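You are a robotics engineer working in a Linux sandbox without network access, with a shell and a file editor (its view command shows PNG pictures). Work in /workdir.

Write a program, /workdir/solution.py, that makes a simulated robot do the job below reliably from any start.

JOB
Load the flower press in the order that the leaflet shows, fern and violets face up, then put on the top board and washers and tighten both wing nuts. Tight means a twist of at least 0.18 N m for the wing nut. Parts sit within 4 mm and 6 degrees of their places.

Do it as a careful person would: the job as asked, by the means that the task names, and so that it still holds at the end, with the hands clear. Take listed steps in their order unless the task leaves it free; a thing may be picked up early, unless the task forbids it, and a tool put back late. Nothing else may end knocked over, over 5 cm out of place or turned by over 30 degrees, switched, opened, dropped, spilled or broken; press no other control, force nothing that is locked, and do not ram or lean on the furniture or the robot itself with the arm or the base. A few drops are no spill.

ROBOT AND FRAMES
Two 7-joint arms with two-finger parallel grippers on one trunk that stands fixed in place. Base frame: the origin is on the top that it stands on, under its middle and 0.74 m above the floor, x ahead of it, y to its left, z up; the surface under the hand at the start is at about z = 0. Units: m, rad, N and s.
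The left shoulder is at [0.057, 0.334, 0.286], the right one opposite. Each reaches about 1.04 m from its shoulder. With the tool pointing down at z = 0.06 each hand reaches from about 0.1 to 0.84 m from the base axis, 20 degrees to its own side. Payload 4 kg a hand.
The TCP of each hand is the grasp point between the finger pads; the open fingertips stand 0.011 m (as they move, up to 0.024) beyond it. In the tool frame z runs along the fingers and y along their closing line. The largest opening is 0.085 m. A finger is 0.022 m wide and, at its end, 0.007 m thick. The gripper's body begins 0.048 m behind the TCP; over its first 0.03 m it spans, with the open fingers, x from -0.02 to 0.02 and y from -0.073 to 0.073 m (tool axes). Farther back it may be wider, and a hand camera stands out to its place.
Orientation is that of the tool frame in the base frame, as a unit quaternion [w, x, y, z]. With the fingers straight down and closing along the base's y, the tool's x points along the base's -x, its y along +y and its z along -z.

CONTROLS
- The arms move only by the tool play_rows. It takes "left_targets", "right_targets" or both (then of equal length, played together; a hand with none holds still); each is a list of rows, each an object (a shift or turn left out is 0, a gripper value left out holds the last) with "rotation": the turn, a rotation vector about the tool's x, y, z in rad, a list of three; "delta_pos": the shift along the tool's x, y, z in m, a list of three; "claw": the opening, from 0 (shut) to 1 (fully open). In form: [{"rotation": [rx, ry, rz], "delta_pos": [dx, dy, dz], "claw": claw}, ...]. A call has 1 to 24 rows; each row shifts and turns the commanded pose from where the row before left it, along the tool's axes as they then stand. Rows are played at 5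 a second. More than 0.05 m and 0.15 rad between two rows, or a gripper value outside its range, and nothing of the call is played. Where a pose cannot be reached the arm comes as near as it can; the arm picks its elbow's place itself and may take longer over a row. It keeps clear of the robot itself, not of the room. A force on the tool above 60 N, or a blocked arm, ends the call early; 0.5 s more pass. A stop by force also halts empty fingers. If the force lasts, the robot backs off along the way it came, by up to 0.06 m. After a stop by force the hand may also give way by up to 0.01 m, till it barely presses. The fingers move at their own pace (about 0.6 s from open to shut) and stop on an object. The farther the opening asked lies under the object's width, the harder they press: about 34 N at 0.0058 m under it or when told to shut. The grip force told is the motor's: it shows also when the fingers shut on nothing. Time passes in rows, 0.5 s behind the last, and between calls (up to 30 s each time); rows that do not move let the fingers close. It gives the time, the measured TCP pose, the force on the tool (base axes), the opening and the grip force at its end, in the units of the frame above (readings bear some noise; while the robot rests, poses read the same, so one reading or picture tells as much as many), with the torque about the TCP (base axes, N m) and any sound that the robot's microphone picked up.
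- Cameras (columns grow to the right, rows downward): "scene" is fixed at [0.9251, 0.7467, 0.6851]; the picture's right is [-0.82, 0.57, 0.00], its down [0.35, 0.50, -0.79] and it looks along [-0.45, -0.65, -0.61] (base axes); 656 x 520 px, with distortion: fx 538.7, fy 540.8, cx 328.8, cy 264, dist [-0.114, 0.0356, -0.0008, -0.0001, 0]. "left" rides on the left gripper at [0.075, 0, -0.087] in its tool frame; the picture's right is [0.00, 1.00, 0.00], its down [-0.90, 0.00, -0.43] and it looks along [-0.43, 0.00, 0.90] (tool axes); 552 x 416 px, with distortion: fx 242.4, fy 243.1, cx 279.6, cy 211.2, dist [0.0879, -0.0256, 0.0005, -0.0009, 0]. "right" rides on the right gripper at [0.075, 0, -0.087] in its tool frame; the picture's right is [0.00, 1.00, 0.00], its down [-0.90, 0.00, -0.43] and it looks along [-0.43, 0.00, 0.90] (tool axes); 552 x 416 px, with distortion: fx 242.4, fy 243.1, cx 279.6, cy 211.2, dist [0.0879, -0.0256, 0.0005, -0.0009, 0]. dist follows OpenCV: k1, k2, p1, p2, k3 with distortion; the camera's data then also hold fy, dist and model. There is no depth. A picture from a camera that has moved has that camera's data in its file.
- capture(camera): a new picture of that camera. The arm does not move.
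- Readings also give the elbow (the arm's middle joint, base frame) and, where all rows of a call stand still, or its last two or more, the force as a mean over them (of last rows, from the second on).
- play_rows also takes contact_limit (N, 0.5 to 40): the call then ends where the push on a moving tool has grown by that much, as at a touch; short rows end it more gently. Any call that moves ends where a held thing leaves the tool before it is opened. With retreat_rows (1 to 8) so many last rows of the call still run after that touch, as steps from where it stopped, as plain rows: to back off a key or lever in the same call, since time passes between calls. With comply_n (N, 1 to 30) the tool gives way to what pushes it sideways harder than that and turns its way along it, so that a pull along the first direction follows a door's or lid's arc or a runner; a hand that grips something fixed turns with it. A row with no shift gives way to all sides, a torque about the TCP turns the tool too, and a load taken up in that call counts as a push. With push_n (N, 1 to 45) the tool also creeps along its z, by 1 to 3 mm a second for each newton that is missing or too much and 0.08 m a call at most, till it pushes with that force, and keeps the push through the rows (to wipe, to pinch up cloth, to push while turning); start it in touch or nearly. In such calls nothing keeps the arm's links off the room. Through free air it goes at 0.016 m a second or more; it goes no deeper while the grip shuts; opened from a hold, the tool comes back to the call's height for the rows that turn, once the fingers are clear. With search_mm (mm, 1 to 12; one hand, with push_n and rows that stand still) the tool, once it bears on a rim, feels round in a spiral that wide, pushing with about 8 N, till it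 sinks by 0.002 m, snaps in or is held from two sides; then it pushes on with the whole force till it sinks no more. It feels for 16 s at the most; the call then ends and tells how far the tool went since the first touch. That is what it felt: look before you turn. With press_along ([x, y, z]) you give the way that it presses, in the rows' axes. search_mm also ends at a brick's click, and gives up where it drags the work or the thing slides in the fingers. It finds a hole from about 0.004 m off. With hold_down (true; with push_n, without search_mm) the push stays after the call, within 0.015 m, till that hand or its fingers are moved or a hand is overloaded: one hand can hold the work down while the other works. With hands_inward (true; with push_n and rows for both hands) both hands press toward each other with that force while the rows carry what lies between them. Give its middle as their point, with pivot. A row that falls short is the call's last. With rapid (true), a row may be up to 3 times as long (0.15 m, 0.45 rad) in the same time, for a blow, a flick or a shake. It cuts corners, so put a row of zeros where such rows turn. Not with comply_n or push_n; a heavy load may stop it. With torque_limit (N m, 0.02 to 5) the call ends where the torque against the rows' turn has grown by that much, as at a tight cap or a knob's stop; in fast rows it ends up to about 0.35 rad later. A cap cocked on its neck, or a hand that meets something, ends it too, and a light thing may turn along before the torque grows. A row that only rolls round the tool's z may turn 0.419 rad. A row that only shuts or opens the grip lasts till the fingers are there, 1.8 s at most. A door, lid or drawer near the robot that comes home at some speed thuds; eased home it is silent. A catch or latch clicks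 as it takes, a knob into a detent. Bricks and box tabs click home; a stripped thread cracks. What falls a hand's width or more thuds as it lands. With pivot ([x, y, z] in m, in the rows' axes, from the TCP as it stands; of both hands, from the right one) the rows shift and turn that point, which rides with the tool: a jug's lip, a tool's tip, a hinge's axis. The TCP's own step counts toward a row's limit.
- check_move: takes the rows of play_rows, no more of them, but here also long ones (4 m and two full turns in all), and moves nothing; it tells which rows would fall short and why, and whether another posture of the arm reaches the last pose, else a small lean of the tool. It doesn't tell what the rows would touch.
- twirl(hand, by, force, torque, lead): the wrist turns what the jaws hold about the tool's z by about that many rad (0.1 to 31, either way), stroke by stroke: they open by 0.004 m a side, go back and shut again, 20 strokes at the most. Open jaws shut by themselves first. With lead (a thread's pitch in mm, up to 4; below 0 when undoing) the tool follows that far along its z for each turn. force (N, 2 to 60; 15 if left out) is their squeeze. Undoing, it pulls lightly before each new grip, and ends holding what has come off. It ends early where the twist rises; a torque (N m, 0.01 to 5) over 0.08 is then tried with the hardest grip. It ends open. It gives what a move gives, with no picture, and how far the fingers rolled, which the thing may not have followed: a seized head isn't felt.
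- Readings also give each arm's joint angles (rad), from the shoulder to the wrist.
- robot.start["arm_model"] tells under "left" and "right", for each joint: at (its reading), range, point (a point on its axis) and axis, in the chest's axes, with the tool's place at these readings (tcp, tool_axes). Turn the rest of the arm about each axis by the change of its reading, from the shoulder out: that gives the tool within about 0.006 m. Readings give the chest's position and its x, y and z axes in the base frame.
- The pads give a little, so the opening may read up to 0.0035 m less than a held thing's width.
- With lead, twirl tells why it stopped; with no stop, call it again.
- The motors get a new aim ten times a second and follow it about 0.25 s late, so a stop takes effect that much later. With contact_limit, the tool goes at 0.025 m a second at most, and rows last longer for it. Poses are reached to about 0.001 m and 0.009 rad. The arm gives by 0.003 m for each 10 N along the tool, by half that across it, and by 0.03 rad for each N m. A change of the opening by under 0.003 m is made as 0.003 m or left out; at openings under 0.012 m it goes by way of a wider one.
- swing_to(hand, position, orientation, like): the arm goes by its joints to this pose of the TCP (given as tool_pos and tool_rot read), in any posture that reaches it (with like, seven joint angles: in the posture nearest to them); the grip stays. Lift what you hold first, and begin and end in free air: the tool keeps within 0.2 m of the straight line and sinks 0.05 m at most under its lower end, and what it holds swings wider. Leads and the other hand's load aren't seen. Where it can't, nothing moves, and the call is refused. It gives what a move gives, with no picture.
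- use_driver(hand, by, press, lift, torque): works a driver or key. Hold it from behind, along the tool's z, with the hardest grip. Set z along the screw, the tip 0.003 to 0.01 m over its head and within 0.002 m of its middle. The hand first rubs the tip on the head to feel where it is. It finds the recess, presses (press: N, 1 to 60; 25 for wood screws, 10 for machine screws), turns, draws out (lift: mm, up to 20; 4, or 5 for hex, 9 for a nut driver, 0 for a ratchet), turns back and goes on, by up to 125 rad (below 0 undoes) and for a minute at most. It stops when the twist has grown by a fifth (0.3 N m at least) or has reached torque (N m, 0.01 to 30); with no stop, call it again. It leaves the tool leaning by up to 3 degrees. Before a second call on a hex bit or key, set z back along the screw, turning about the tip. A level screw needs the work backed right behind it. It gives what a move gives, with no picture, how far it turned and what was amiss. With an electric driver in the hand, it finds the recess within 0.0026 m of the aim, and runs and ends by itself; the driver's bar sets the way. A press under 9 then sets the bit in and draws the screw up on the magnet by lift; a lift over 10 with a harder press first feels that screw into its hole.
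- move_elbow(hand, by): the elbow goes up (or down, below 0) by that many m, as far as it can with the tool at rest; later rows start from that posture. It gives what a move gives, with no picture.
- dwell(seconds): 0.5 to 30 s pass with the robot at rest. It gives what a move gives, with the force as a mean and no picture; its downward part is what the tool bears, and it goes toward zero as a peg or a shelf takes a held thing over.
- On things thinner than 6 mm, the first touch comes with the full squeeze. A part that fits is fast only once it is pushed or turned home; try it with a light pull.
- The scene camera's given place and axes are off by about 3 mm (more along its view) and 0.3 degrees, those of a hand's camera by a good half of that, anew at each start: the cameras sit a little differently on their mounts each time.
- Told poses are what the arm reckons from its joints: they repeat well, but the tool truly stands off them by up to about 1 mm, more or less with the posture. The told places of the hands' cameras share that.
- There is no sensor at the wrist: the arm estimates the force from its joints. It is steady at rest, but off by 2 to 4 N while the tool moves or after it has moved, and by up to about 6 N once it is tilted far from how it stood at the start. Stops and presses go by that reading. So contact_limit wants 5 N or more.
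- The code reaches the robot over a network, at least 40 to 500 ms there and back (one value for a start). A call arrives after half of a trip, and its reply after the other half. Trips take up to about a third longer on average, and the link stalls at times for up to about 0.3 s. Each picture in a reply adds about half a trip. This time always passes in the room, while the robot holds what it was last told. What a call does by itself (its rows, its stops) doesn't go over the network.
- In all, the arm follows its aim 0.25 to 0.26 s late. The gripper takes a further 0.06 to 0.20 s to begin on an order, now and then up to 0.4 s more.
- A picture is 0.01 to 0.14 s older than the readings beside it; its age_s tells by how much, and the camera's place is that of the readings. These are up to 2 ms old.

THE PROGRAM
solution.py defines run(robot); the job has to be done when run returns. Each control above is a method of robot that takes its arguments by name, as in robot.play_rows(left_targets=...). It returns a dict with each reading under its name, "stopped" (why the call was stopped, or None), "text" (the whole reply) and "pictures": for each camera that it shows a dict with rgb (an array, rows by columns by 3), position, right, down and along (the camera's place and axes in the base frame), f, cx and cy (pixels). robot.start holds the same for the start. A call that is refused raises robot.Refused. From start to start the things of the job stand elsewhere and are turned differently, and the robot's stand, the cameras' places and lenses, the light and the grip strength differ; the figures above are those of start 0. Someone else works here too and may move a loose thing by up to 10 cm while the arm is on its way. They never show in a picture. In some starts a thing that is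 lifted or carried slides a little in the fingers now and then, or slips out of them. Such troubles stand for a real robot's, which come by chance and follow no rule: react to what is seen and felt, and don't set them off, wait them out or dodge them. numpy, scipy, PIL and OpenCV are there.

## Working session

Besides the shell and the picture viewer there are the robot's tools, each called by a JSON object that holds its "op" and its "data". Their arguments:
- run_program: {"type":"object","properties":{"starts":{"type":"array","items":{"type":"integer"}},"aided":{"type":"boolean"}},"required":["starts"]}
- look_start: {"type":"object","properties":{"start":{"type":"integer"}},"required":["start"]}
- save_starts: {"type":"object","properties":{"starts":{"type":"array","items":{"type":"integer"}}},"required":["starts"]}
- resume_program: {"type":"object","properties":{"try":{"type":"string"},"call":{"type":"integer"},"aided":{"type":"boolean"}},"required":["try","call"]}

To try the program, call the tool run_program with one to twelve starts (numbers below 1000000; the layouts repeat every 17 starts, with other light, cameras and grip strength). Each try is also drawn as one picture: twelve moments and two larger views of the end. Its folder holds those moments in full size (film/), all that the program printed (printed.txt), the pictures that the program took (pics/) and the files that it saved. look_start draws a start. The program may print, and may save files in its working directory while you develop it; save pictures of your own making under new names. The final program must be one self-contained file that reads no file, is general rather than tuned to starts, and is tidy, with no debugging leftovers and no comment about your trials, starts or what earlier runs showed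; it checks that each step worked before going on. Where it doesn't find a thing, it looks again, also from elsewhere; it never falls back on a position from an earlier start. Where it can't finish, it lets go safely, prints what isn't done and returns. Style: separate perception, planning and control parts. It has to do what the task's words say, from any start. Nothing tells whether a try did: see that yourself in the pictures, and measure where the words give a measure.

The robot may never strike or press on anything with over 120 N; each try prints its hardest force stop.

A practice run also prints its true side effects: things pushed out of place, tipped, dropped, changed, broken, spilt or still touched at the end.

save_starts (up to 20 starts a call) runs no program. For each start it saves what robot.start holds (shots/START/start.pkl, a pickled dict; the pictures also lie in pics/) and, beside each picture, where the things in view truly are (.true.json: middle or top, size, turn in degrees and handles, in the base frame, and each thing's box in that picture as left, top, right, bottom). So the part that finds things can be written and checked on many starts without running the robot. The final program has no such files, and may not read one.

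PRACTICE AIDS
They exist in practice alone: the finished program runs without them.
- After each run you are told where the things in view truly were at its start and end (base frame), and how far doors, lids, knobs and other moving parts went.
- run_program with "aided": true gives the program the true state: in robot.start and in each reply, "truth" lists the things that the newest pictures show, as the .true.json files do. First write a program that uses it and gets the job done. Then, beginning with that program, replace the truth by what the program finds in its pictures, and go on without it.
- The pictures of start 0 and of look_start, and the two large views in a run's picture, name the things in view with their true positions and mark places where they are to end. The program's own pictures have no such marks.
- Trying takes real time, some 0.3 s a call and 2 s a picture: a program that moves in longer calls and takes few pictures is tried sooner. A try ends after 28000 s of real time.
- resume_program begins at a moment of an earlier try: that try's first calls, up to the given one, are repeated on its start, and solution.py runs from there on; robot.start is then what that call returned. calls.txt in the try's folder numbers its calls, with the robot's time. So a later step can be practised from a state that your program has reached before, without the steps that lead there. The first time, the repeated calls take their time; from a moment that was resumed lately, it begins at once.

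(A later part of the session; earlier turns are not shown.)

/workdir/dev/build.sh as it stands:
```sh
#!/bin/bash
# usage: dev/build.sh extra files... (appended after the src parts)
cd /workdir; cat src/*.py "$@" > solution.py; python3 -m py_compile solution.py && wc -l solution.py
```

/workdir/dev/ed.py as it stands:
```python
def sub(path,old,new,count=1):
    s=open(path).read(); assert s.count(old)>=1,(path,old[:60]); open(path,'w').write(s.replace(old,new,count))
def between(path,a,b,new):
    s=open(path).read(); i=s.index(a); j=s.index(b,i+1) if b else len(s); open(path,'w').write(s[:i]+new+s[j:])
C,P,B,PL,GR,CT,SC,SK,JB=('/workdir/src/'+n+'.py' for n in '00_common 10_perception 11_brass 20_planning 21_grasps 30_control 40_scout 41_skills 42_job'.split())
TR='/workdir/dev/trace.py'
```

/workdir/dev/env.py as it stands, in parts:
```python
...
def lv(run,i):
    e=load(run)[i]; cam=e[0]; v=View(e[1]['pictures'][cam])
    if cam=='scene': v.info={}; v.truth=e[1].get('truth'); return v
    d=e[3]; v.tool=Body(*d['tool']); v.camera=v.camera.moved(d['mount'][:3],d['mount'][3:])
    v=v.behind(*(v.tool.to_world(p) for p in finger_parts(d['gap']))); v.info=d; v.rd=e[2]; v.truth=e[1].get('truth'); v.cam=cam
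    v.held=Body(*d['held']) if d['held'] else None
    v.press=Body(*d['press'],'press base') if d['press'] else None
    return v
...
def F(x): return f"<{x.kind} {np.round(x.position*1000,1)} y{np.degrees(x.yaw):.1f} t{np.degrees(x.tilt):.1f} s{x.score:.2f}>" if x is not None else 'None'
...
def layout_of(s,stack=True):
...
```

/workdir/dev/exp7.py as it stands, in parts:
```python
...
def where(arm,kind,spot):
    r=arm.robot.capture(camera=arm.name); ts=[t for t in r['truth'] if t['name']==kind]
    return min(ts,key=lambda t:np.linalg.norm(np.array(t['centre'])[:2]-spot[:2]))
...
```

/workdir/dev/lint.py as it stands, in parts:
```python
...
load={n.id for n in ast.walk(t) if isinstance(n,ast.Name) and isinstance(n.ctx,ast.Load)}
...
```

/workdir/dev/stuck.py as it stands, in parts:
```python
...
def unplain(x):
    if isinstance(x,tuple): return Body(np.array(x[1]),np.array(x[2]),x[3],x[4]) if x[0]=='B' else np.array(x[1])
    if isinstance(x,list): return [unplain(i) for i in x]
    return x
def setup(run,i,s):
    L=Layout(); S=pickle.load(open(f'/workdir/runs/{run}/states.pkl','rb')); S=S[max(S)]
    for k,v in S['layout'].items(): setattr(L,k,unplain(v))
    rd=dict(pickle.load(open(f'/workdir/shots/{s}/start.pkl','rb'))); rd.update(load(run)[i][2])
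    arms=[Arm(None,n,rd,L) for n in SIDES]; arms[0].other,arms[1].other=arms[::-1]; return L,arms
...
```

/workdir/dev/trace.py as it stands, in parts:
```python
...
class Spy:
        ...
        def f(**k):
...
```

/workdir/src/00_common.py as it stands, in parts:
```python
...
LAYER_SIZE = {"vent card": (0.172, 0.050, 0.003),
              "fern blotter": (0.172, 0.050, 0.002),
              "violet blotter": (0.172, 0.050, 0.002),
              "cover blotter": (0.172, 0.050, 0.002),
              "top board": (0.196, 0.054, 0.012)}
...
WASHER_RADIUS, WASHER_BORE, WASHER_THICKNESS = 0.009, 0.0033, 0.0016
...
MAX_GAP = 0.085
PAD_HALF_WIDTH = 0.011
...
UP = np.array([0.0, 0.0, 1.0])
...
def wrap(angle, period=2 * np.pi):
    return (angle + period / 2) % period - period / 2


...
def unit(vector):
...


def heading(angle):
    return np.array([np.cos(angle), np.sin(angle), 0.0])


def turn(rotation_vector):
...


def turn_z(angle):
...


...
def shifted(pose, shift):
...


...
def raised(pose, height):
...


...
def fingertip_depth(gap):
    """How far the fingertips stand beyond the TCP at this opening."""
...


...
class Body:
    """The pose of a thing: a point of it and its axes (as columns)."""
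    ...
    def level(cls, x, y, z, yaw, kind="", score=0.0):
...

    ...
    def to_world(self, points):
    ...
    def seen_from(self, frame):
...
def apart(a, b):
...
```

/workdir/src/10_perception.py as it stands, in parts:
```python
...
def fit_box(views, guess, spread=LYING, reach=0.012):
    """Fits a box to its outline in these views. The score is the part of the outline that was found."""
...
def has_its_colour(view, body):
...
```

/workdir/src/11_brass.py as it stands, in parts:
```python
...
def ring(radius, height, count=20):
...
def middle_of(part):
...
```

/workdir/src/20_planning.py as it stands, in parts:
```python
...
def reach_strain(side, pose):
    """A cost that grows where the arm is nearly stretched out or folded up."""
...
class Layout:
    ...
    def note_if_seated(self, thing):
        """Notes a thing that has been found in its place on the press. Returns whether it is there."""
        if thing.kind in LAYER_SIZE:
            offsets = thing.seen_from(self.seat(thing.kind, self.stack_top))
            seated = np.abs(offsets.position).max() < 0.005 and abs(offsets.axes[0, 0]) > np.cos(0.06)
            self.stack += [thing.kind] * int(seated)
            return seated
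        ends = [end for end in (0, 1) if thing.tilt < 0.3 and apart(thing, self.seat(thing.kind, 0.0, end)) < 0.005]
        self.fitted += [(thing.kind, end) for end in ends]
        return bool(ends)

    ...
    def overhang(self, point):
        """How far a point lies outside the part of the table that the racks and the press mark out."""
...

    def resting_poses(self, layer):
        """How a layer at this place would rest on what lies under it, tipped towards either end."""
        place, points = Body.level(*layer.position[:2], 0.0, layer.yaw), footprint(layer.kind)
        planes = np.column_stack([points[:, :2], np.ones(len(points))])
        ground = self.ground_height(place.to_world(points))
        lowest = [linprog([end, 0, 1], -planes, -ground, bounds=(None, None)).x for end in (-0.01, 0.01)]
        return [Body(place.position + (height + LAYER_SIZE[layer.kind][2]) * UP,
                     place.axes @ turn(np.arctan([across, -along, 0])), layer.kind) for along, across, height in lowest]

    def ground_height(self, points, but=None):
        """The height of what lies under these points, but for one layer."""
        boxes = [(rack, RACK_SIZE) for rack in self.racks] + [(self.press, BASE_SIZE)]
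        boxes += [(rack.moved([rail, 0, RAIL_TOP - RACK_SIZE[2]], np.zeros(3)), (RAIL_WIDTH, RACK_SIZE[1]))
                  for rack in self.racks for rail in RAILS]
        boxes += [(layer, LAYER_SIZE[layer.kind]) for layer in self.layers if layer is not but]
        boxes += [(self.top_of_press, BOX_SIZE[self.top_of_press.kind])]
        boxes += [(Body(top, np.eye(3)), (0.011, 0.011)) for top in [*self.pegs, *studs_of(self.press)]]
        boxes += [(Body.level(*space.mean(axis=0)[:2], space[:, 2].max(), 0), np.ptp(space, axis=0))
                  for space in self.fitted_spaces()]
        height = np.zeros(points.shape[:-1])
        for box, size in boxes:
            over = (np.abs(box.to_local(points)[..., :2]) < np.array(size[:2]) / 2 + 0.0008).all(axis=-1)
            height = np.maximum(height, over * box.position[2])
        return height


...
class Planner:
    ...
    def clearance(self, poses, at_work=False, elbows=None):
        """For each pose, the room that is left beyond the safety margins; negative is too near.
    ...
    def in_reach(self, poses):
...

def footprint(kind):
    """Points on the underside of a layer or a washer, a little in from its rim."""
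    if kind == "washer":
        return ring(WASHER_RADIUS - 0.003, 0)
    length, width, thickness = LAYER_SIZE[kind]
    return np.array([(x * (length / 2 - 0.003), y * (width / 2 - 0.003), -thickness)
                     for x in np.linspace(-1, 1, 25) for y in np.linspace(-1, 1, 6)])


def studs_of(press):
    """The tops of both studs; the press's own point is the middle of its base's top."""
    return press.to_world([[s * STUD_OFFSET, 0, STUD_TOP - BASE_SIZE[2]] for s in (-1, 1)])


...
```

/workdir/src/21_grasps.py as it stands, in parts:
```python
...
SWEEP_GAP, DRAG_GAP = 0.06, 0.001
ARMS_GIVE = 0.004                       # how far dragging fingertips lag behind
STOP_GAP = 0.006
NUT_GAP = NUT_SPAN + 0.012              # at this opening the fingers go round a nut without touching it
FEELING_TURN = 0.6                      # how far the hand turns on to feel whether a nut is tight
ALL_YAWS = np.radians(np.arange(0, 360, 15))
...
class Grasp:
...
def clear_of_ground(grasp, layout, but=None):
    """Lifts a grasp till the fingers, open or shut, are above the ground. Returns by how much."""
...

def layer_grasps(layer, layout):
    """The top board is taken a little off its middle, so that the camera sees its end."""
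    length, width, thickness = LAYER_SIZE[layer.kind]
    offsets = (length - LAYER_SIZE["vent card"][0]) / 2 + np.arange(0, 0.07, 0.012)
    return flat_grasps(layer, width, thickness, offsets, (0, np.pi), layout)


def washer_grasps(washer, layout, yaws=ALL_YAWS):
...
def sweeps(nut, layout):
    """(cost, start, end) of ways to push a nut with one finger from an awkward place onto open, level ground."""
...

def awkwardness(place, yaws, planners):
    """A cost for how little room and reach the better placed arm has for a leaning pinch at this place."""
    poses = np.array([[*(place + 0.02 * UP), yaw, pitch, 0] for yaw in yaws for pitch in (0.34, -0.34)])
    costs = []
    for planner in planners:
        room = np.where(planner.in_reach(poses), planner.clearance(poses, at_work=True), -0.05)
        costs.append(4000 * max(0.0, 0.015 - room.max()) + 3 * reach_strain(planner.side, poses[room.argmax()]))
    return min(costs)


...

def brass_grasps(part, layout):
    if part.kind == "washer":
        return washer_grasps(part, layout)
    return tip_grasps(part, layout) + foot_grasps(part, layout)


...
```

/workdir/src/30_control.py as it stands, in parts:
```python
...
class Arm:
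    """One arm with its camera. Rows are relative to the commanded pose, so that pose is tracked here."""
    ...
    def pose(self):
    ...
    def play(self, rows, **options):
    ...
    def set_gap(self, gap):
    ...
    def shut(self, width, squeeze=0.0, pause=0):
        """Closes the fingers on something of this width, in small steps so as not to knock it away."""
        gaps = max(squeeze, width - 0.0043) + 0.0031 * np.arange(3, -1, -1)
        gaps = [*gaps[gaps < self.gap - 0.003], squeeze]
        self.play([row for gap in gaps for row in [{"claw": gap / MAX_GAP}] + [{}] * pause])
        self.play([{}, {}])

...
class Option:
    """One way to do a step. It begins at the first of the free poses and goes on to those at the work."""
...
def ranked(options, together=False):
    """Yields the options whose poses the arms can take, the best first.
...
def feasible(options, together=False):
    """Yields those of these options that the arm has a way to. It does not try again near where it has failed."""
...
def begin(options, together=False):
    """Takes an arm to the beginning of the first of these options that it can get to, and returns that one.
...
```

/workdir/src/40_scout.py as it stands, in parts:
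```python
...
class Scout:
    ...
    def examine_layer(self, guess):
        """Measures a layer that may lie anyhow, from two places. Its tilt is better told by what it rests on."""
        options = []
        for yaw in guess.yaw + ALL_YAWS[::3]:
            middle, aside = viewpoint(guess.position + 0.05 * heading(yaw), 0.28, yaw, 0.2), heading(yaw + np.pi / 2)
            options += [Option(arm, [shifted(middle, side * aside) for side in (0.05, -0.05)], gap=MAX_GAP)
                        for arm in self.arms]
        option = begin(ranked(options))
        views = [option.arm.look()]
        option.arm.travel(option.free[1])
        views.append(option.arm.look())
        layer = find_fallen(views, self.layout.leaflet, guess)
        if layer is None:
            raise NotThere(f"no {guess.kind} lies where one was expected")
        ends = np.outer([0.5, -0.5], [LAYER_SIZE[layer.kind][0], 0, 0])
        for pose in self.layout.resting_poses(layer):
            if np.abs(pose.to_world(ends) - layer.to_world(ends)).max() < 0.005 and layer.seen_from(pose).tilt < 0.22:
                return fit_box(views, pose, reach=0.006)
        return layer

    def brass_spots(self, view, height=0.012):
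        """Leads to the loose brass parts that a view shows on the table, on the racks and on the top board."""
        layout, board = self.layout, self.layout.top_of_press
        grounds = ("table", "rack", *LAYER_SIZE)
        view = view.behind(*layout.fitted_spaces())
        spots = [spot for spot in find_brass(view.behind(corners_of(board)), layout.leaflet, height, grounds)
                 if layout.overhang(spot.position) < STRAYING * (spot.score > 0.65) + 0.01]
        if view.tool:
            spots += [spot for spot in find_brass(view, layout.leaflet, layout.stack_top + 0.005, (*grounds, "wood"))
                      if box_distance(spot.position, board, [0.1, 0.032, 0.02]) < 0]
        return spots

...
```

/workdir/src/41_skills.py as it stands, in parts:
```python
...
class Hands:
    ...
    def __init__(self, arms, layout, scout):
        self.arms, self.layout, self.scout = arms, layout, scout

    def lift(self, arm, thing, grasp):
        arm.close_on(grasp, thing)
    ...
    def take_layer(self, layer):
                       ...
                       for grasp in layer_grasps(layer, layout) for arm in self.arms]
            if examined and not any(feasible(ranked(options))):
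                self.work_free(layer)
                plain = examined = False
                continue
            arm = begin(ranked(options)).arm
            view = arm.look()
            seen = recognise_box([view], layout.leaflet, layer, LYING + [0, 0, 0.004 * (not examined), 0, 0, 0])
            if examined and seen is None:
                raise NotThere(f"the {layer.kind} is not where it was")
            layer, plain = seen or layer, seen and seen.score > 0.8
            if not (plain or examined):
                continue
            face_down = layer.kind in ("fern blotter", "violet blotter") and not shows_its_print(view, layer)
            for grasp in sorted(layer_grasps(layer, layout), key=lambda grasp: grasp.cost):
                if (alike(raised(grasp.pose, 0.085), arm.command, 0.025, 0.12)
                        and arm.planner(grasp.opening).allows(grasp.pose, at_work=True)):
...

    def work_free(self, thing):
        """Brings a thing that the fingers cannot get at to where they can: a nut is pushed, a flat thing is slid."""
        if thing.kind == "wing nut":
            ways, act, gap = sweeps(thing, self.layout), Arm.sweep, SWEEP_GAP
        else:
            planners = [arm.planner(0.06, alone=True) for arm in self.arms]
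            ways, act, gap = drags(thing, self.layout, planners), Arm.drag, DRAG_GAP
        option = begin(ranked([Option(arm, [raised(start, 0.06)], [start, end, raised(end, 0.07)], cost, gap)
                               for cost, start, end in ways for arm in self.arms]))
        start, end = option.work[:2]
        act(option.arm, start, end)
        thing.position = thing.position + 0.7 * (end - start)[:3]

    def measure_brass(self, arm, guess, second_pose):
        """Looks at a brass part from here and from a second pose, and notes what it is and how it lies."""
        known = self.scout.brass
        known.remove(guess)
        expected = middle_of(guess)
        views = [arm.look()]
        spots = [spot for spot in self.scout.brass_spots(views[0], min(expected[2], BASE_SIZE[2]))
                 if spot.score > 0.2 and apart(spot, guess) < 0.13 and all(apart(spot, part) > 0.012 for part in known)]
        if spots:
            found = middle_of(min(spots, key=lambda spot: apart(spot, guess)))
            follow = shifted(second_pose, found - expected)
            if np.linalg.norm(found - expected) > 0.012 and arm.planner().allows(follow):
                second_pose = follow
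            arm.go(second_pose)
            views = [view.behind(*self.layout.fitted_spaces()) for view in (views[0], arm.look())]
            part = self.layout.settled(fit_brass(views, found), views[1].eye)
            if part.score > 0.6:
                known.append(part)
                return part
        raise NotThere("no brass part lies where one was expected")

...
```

View /workdir/dev/a.png

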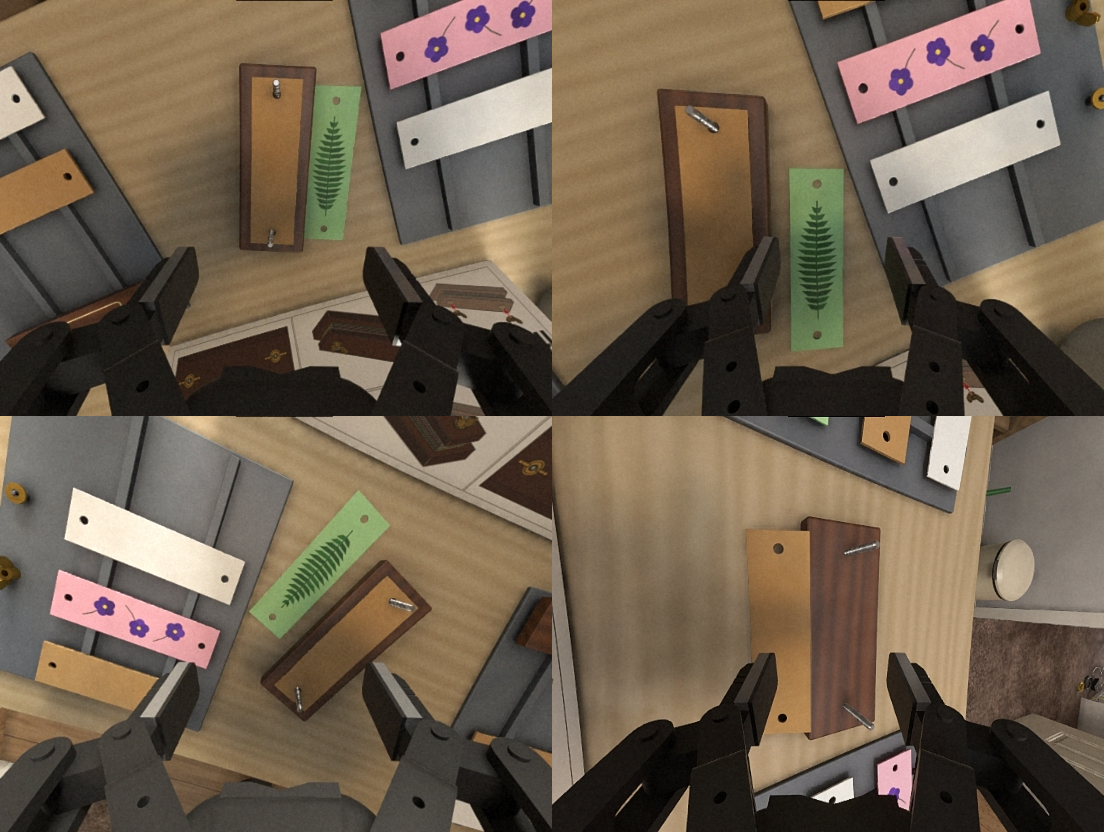

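```bash
cd /workdir; cat > /tmp/e.py <<'E'
exec(open('/workdir/dev/ed.py').read())
between(PL,"    def resting_poses(self, layer):","    def ground_height(",'''    def resting_poses(self, thing, inset=0.003):
        """How a flat thing at this place would rest on what lies under it, tipped towards either end."""
        place, points = Body.level(*thing.position[:2], 0.0, thing.yaw), footprint(thing.kind, inset)
        planes = np.column_stack([points[:, :2], np.ones(len(points))])
        ground = self.ground_height(place.to_world(points))
        lowest = [linprog([end, 0, 1], -planes, -ground, bounds=(None, None)).x for end in (-0.002, 0.002)]
        return [Body(place.position + (height - points[0, 2]) * UP,
                     place.axes @ turn(np.arctan([across, -along, 0])), thing.kind) for along, across, height in lowest]

''')
sub(PL,"for end in (-0.002, 0.002)]","for end in ends]")
sub(PL,"        ground = self.ground_height(place.to_world(points))\n        lowest","        ground, ends = self.ground_height(place.to_world(points)), np.ptp(points[:, 0]) * np.array([-0.06, 0.06])\n        lowest")
between(PL,"def footprint(kind):","def studs_of(",'''def footprint(kind, inset=0.003):
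    """Points on the underside of a layer or a washer, a little in from its rim."""
    if kind == "washer":
        return ring(WASHER_RADIUS - inset, 0)
    length, width, thickness = LAYER_SIZE[kind]
    return np.array([(x * (length / 2 - inset), y * (width / 2 - inset), -thickness)
                     for x in np.linspace(-1, 1, 25) for y in np.linspace(-1, 1, 6)])


''')
between(SC,"        ends = np.outer([0.5, -0.5]","    def brass_spots(",'''        ends = np.outer([0.5, -0.5], [LAYER_SIZE[layer.kind][0], 0, 0])
        poses = [pose for inset in (0.003, 0.011) for pose in self.layout.resting_poses(layer, inset)
                 if np.abs(pose.to_world(ends) - layer.to_world(ends)).max() < 0.005]
        fits = [fit_box(views, pose, reach=0.006) for pose in poses if layer.seen_from(pose).tilt < 0.22]
        return max(fits, key=lambda fit: fit.score, default=layer)

''')
between(GR,"def awkwardness(","def brass_grasps(",'''def awkwardness(thing, layout, planners):
    """A cost for how hard a flat thing would be to take where it lies: that of its few best grasps."""
    grasps = washer_grasps(thing, layout, ALL_YAWS[::4]) if thing.kind == "washer" else layer_grasps(thing, layout, 0.027)
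    costs = [NO_GRASP] * 4
    for planner in planners * bool(grasps):
        poses = np.array([grasp.pose for grasp in grasps])
        room = np.where(planner.in_reach(poses), planner.clearance(poses, at_work=True), -1.0)
        costs += [grasp.cost + 4000 * max(0.0, 0.012 - left) + 3 * reach_strain(planner.side, grasp.pose)
                  for grasp, left in zip(grasps, room) if left > 0]
    return np.mean(sorted(costs)[:4])


def drag_goals(thing, layout, planners):
    """(cost, shift) of places on the table that a flat thing can be slid to."""
    underside, goals = thing.to_world(footprint(thing.kind)), []
    for bearing, distance in itertools.product(thing.yaw + ALL_YAWS, (0.02, 0.035, 0.055, 0.08)):
        shift = distance * heading(bearing)
        track = layout.ground_height(underside + np.linspace(0, 1, 10)[:, None, None] * shift)
        if layout.overhang(thing.position + shift) > max(layout.overhang(thing.position), -0.03):
            continue
        if (track > np.maximum(track[0], underside[:, 2] + 0.001)).any():
            goals.append((1.2 * NO_GRASP + 600 * distance, shift))
        else:
            moved = layout.resting_poses(Body(thing.position + shift, thing.axes, thing.kind), 0.0)[0]
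            goals.append((awkwardness(moved, layout, planners) + 600 * distance, shift))
    return goals


def drags(thing, layout, planners):
    """(cost, start, end) of ways to slide a flat thing under the fingertips to where a hand can take it.

    A leaning layer follows the fingertips only if they bear near its upper edge.
    """
    middle, ways = thing.position if thing.kind in LAYER_SIZE else middle_of(thing), []
    uphill = unit(UP - thing.axes[:, 2] * thing.axes[2, 2]) * (thing.kind in LAYER_SIZE and thing.tilt > 0.2)
    for (cost, shift), turned, ahead in itertools.product(drag_goals(thing, layout, planners),
                                                          np.pi / 2 * np.arange(4), (0.0, 0.005, 0.01)):
        yaw = np.arctan2(shift[1], shift[0]) + turned
        extent = np.abs(uphill @ turn_z(yaw)) @ [PAD_HALF_WIDTH, 0.0075, 0]
        tips = middle + ahead * unit(shift) + 0.02 * uphill - extent * unit(uphill * [1, 1, 0])
        start = np.array([*(tips + fingertip_depth(DRAG_GAP) * UP), yaw, 0, 0])
        end = shifted(start, shift + ARMS_GIVE * unit(shift))
        if all(clear_of_ground(Grasp(pose, DRAG_GAP, DRAG_GAP), layout) < 0.001 for pose in (start, end)):
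            ways.append((cost + 1500 * ahead, start, end))
    return ways


''')
sub(GR,'''def layer_grasps(layer, layout):''','''def layer_grasps(layer, layout, step=0.012):''')
sub(GR,"np.arange(0, 0.07, 0.012)","np.arange(0, 0.07, step)")
sub(GR,"STOP_GAP = 0.006\n","NO_GRASP = 400                          # the cost of a place where a thing cannot be taken\nSTOP_GAP = 0.006\n")
between(SK,"    def work_free(self, thing):","    def measure_brass(",'''    def work_free(self, thing):
        """Brings a thing that the fingers cannot get at to where they can: a nut is pushed, a flat thing is slid."""
        def repeats(start, end):
            return sum(np.linalg.norm(start[:3] - place) < 0.012 and unit(end[:3] - start[:3]) @ way > 0.9
                       for place, way in self.pushes)

        if thing.kind == "wing nut":
            ways, act, gap = sweeps(thing, self.layout), Arm.sweep, SWEEP_GAP
        else:
            planners = [arm.planner(0.06, alone=True) for arm in self.arms]
            ways, act, gap = drags(thing, self.layout, planners), Arm.drag, DRAG_GAP
        option = begin(ranked([Option(arm, [raised(start, 0.06)], [start, end, raised(end, 0.07)],
                                      cost + 150 * repeats(start, end), gap)
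                               for cost, start, end in ways for arm in self.arms]))
        start, end = option.work[:2]
        self.pushes.append((start[:3], unit(end[:3] - start[:3])))
        act(option.arm, start, end)
        thing.position = thing.position + 0.7 * (end - start)[:3]

''')
sub(SK,"        self.arms, self.layout, self.scout = arms, layout, scout\n","        self.arms, self.layout, self.scout = arms, layout, scout\n        self.pushes = []                # (place, direction) of the pushes and drags that have been tried\n")
sub(SK,"if examined and seen is None:","if examined and not (seen or has_its_colour(view, layer)):")
sub(CT,'''        self.play([row for gap in gaps for row in [{"claw": gap / MAX_GAP}] + [{}] * pause])
''','''        if self.play([row for gap in gaps for row in [{"claw": gap / MAX_GAP}] + [{}] * pause])["stopped"]:
            self.set_gap(squeeze)
''')
E
python3 /tmp/e.py; dev/build.sh; python3 dev/lint.py
cat > /tmp/a.py <<'E'
__name__='x'
exec(open('/workdir/dev/stuck.py').read())
def setup_at(run,i,s,k=0):
    L,arms=setup(run,i,s); S=pickle.load(open(f'/workdir/runs/{run}/states.pkl','rb')); S=S[sorted(S)[k]]
    for k,v in S['layout'].items(): setattr(L,k,unplain(v))
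    L.fitted=[]; return L,arms
def T(x,y,z,yaw,roll,kind): return Body(np.array([x,y,z]),turn_z(np.radians(yaw))@turn([np.radians(roll),0,0]),kind)
for run,i,s,thing in (('040_start12',9,12,T(.4903,-.0754,.0065,3.8,-5.8,'vent card')),('040_start4',9,4,T(.3892,-.0193,.0136,89.9,-27.8,'vent card')),('040_start5',20,5,T(.3576,-.0298,.002,112.2,0,'fern blotter')),('040_start13',9,13,T(.5193,-.0103,.002,45,0,'fern blotter')),
      ('040_start4',9,4,T(.499,-.02,0,0,0,'washer'))):
    L,arms=setup_at(run,i,s,1); t=time.time(); pl=[a.planner(0.06,alone=True) for a in arms]
    ways=drags(thing,L,pl); t1=time.time()-t
    opts=[Option(arm,[raised(a,0.06)],[a,b,raised(b,0.07)],c,DRAG_GAP) for c,a,b in ways for arm in arms]
    o=next(feasible(ranked(opts)),None)
    print(run,F(thing),thing.axes[:,2],'now',round(awkwardness(thing,L,pl)),len(ways),'t',round(t1,1),round(time.time()-t,1),o and (round(o.cost),o.work[0][:3]*1000,np.degrees(o.work[0][3]),(o.work[1]-o.work[0])[:2]*1000))
# rack refinement
for run,s,ids in (('040_start5',5,(19,20)),('040_start5',5,(28,29)),('040_start12',12,(8,9)),('040_start13',13,(8,9)),('040_start4',4,(8,9))):
    L,arms=setup_at(run,ids[0],s,1); views=[lv(run,i) for i in ids]; TL=layout_of(s)
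    for r in L.racks:
        t=min(TL.racks,key=lambda q:apart(q,r)); f=fit_box(views,r,reach=0.015)
        print(run,'before',(r.position-t.position)[:2]*1000,round(np.degrees(wrap(r.yaw-t.yaw,np.pi)),1),'after',(f.position-t.position)[:2]*1000,round(np.degrees(wrap(f.yaw-t.yaw,np.pi)),1),round(f.score,2))
E
python3 /tmp/a.py
```

```text
2778 solution.py
undefined set()
unused set()
unknown attrs set()
long lines 1
040_start12 <vent card [490.3 -75.4   6.5] y3.8 t5.8 s0.00> [-0.01  0.1   0.99] now 400 402 t 1.5 1.8 (113, array([490.3 , -75.4 ,  30.51]), np.float64(93.80000000000001), array([23.95,  1.59]))
040_start4 <vent card [389.2 -19.3  13.6] y89.9 t27.8 s0.00> [-0.47  0.    0.88] now 400 1026 t 3.8 4.4 (60, array([396.28, -19.31,  46.94]), np.float64(119.89999999999999), array([-41.87,  72.82]))
040_start5 <fern blotter [357.6 -29.8   2. ] y112.2 t0.0 s0.00> [0. 0. 1.] now 400 410 t 1.8 2.0 (113, array([357.6 , -29.8 ,  26.01]), np.float64(112.2), array([-9.07, 22.22]))
040_start13 <fern blotter [519.3 -10.3   2. ] y45.0 t0.0 s0.00> [0. 0. 1.] now 400 730 t 3.0 3.4 (24, array([519.3 , -10.3 ,  26.01]), np.float64(135.0), array([ 16.97, -16.97]))
040_start4 <washer [499. -20.   0.] y0.0 t0.0 s0.00> [0. 0. 1.] now 400 176 t 5.4 5.6 (112, array([503.83, -18.71,  24.81]), np.float64(105.0), array([23.18,  6.21]))
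040_start5 before [5.32 4.32] -0.0 after [-1.19 -0.52] -0.0 0.97
040_start5 before [1.64 0.21] 0.1 after [-1.76  2.2 ] 0.2 0.21
040_start5 before [5.32 4.32] -0.0 after [-0.55 -1.3 ] 0.1 0.56
040_start5 before [1.64 0.21] 0.1 after [19.18 14.52] 0.2 0.25
040_start12 before [4.47 2.65] -0.0 after [ 0.7 -1.7] 0.2 0.54
040_start12 before [ 5.03 -2.63] 0.2 after [0.9  2.02] 0.3 0.14
040_start13 before [-0.2   3.44] 0.6 after [-3.63 -2.22] 0.3 0.96
040_start13 before [-4.37  1.73] -0.2 after [-0.15  0.07] -0.3 0.81
040_start4 before [-1.51  1.37] 0.1 after [ 0.94 -2.8 ] 0.3 1.0
040_start4 before [-0.78 -4.42] 0.2 after [-0.03  2.39] 0.5 0.68
```

```bash
cd /workdir && wc -l src/*.py solution.py && dev/build.sh && python3 dev/lint.py; ls runs | tail -8
```

```text
   193 src/00_common.py
   471 src/10_perception.py
   188 src/11_brass.py
   402 src/20_planning.py
   349 src/21_grasps.py
   409 src/30_control.py
   250 src/40_scout.py
   355 src/41_skills.py
   161 src/42_job.py
  2778 solution.py
  5556 total
2778 solution.py
undefined set()
unused set()
unknown attrs set()
long lines 1
039_start4
039_start5
039_start7
039_start9
040_start12
040_start13
040_start4
040_start5
```

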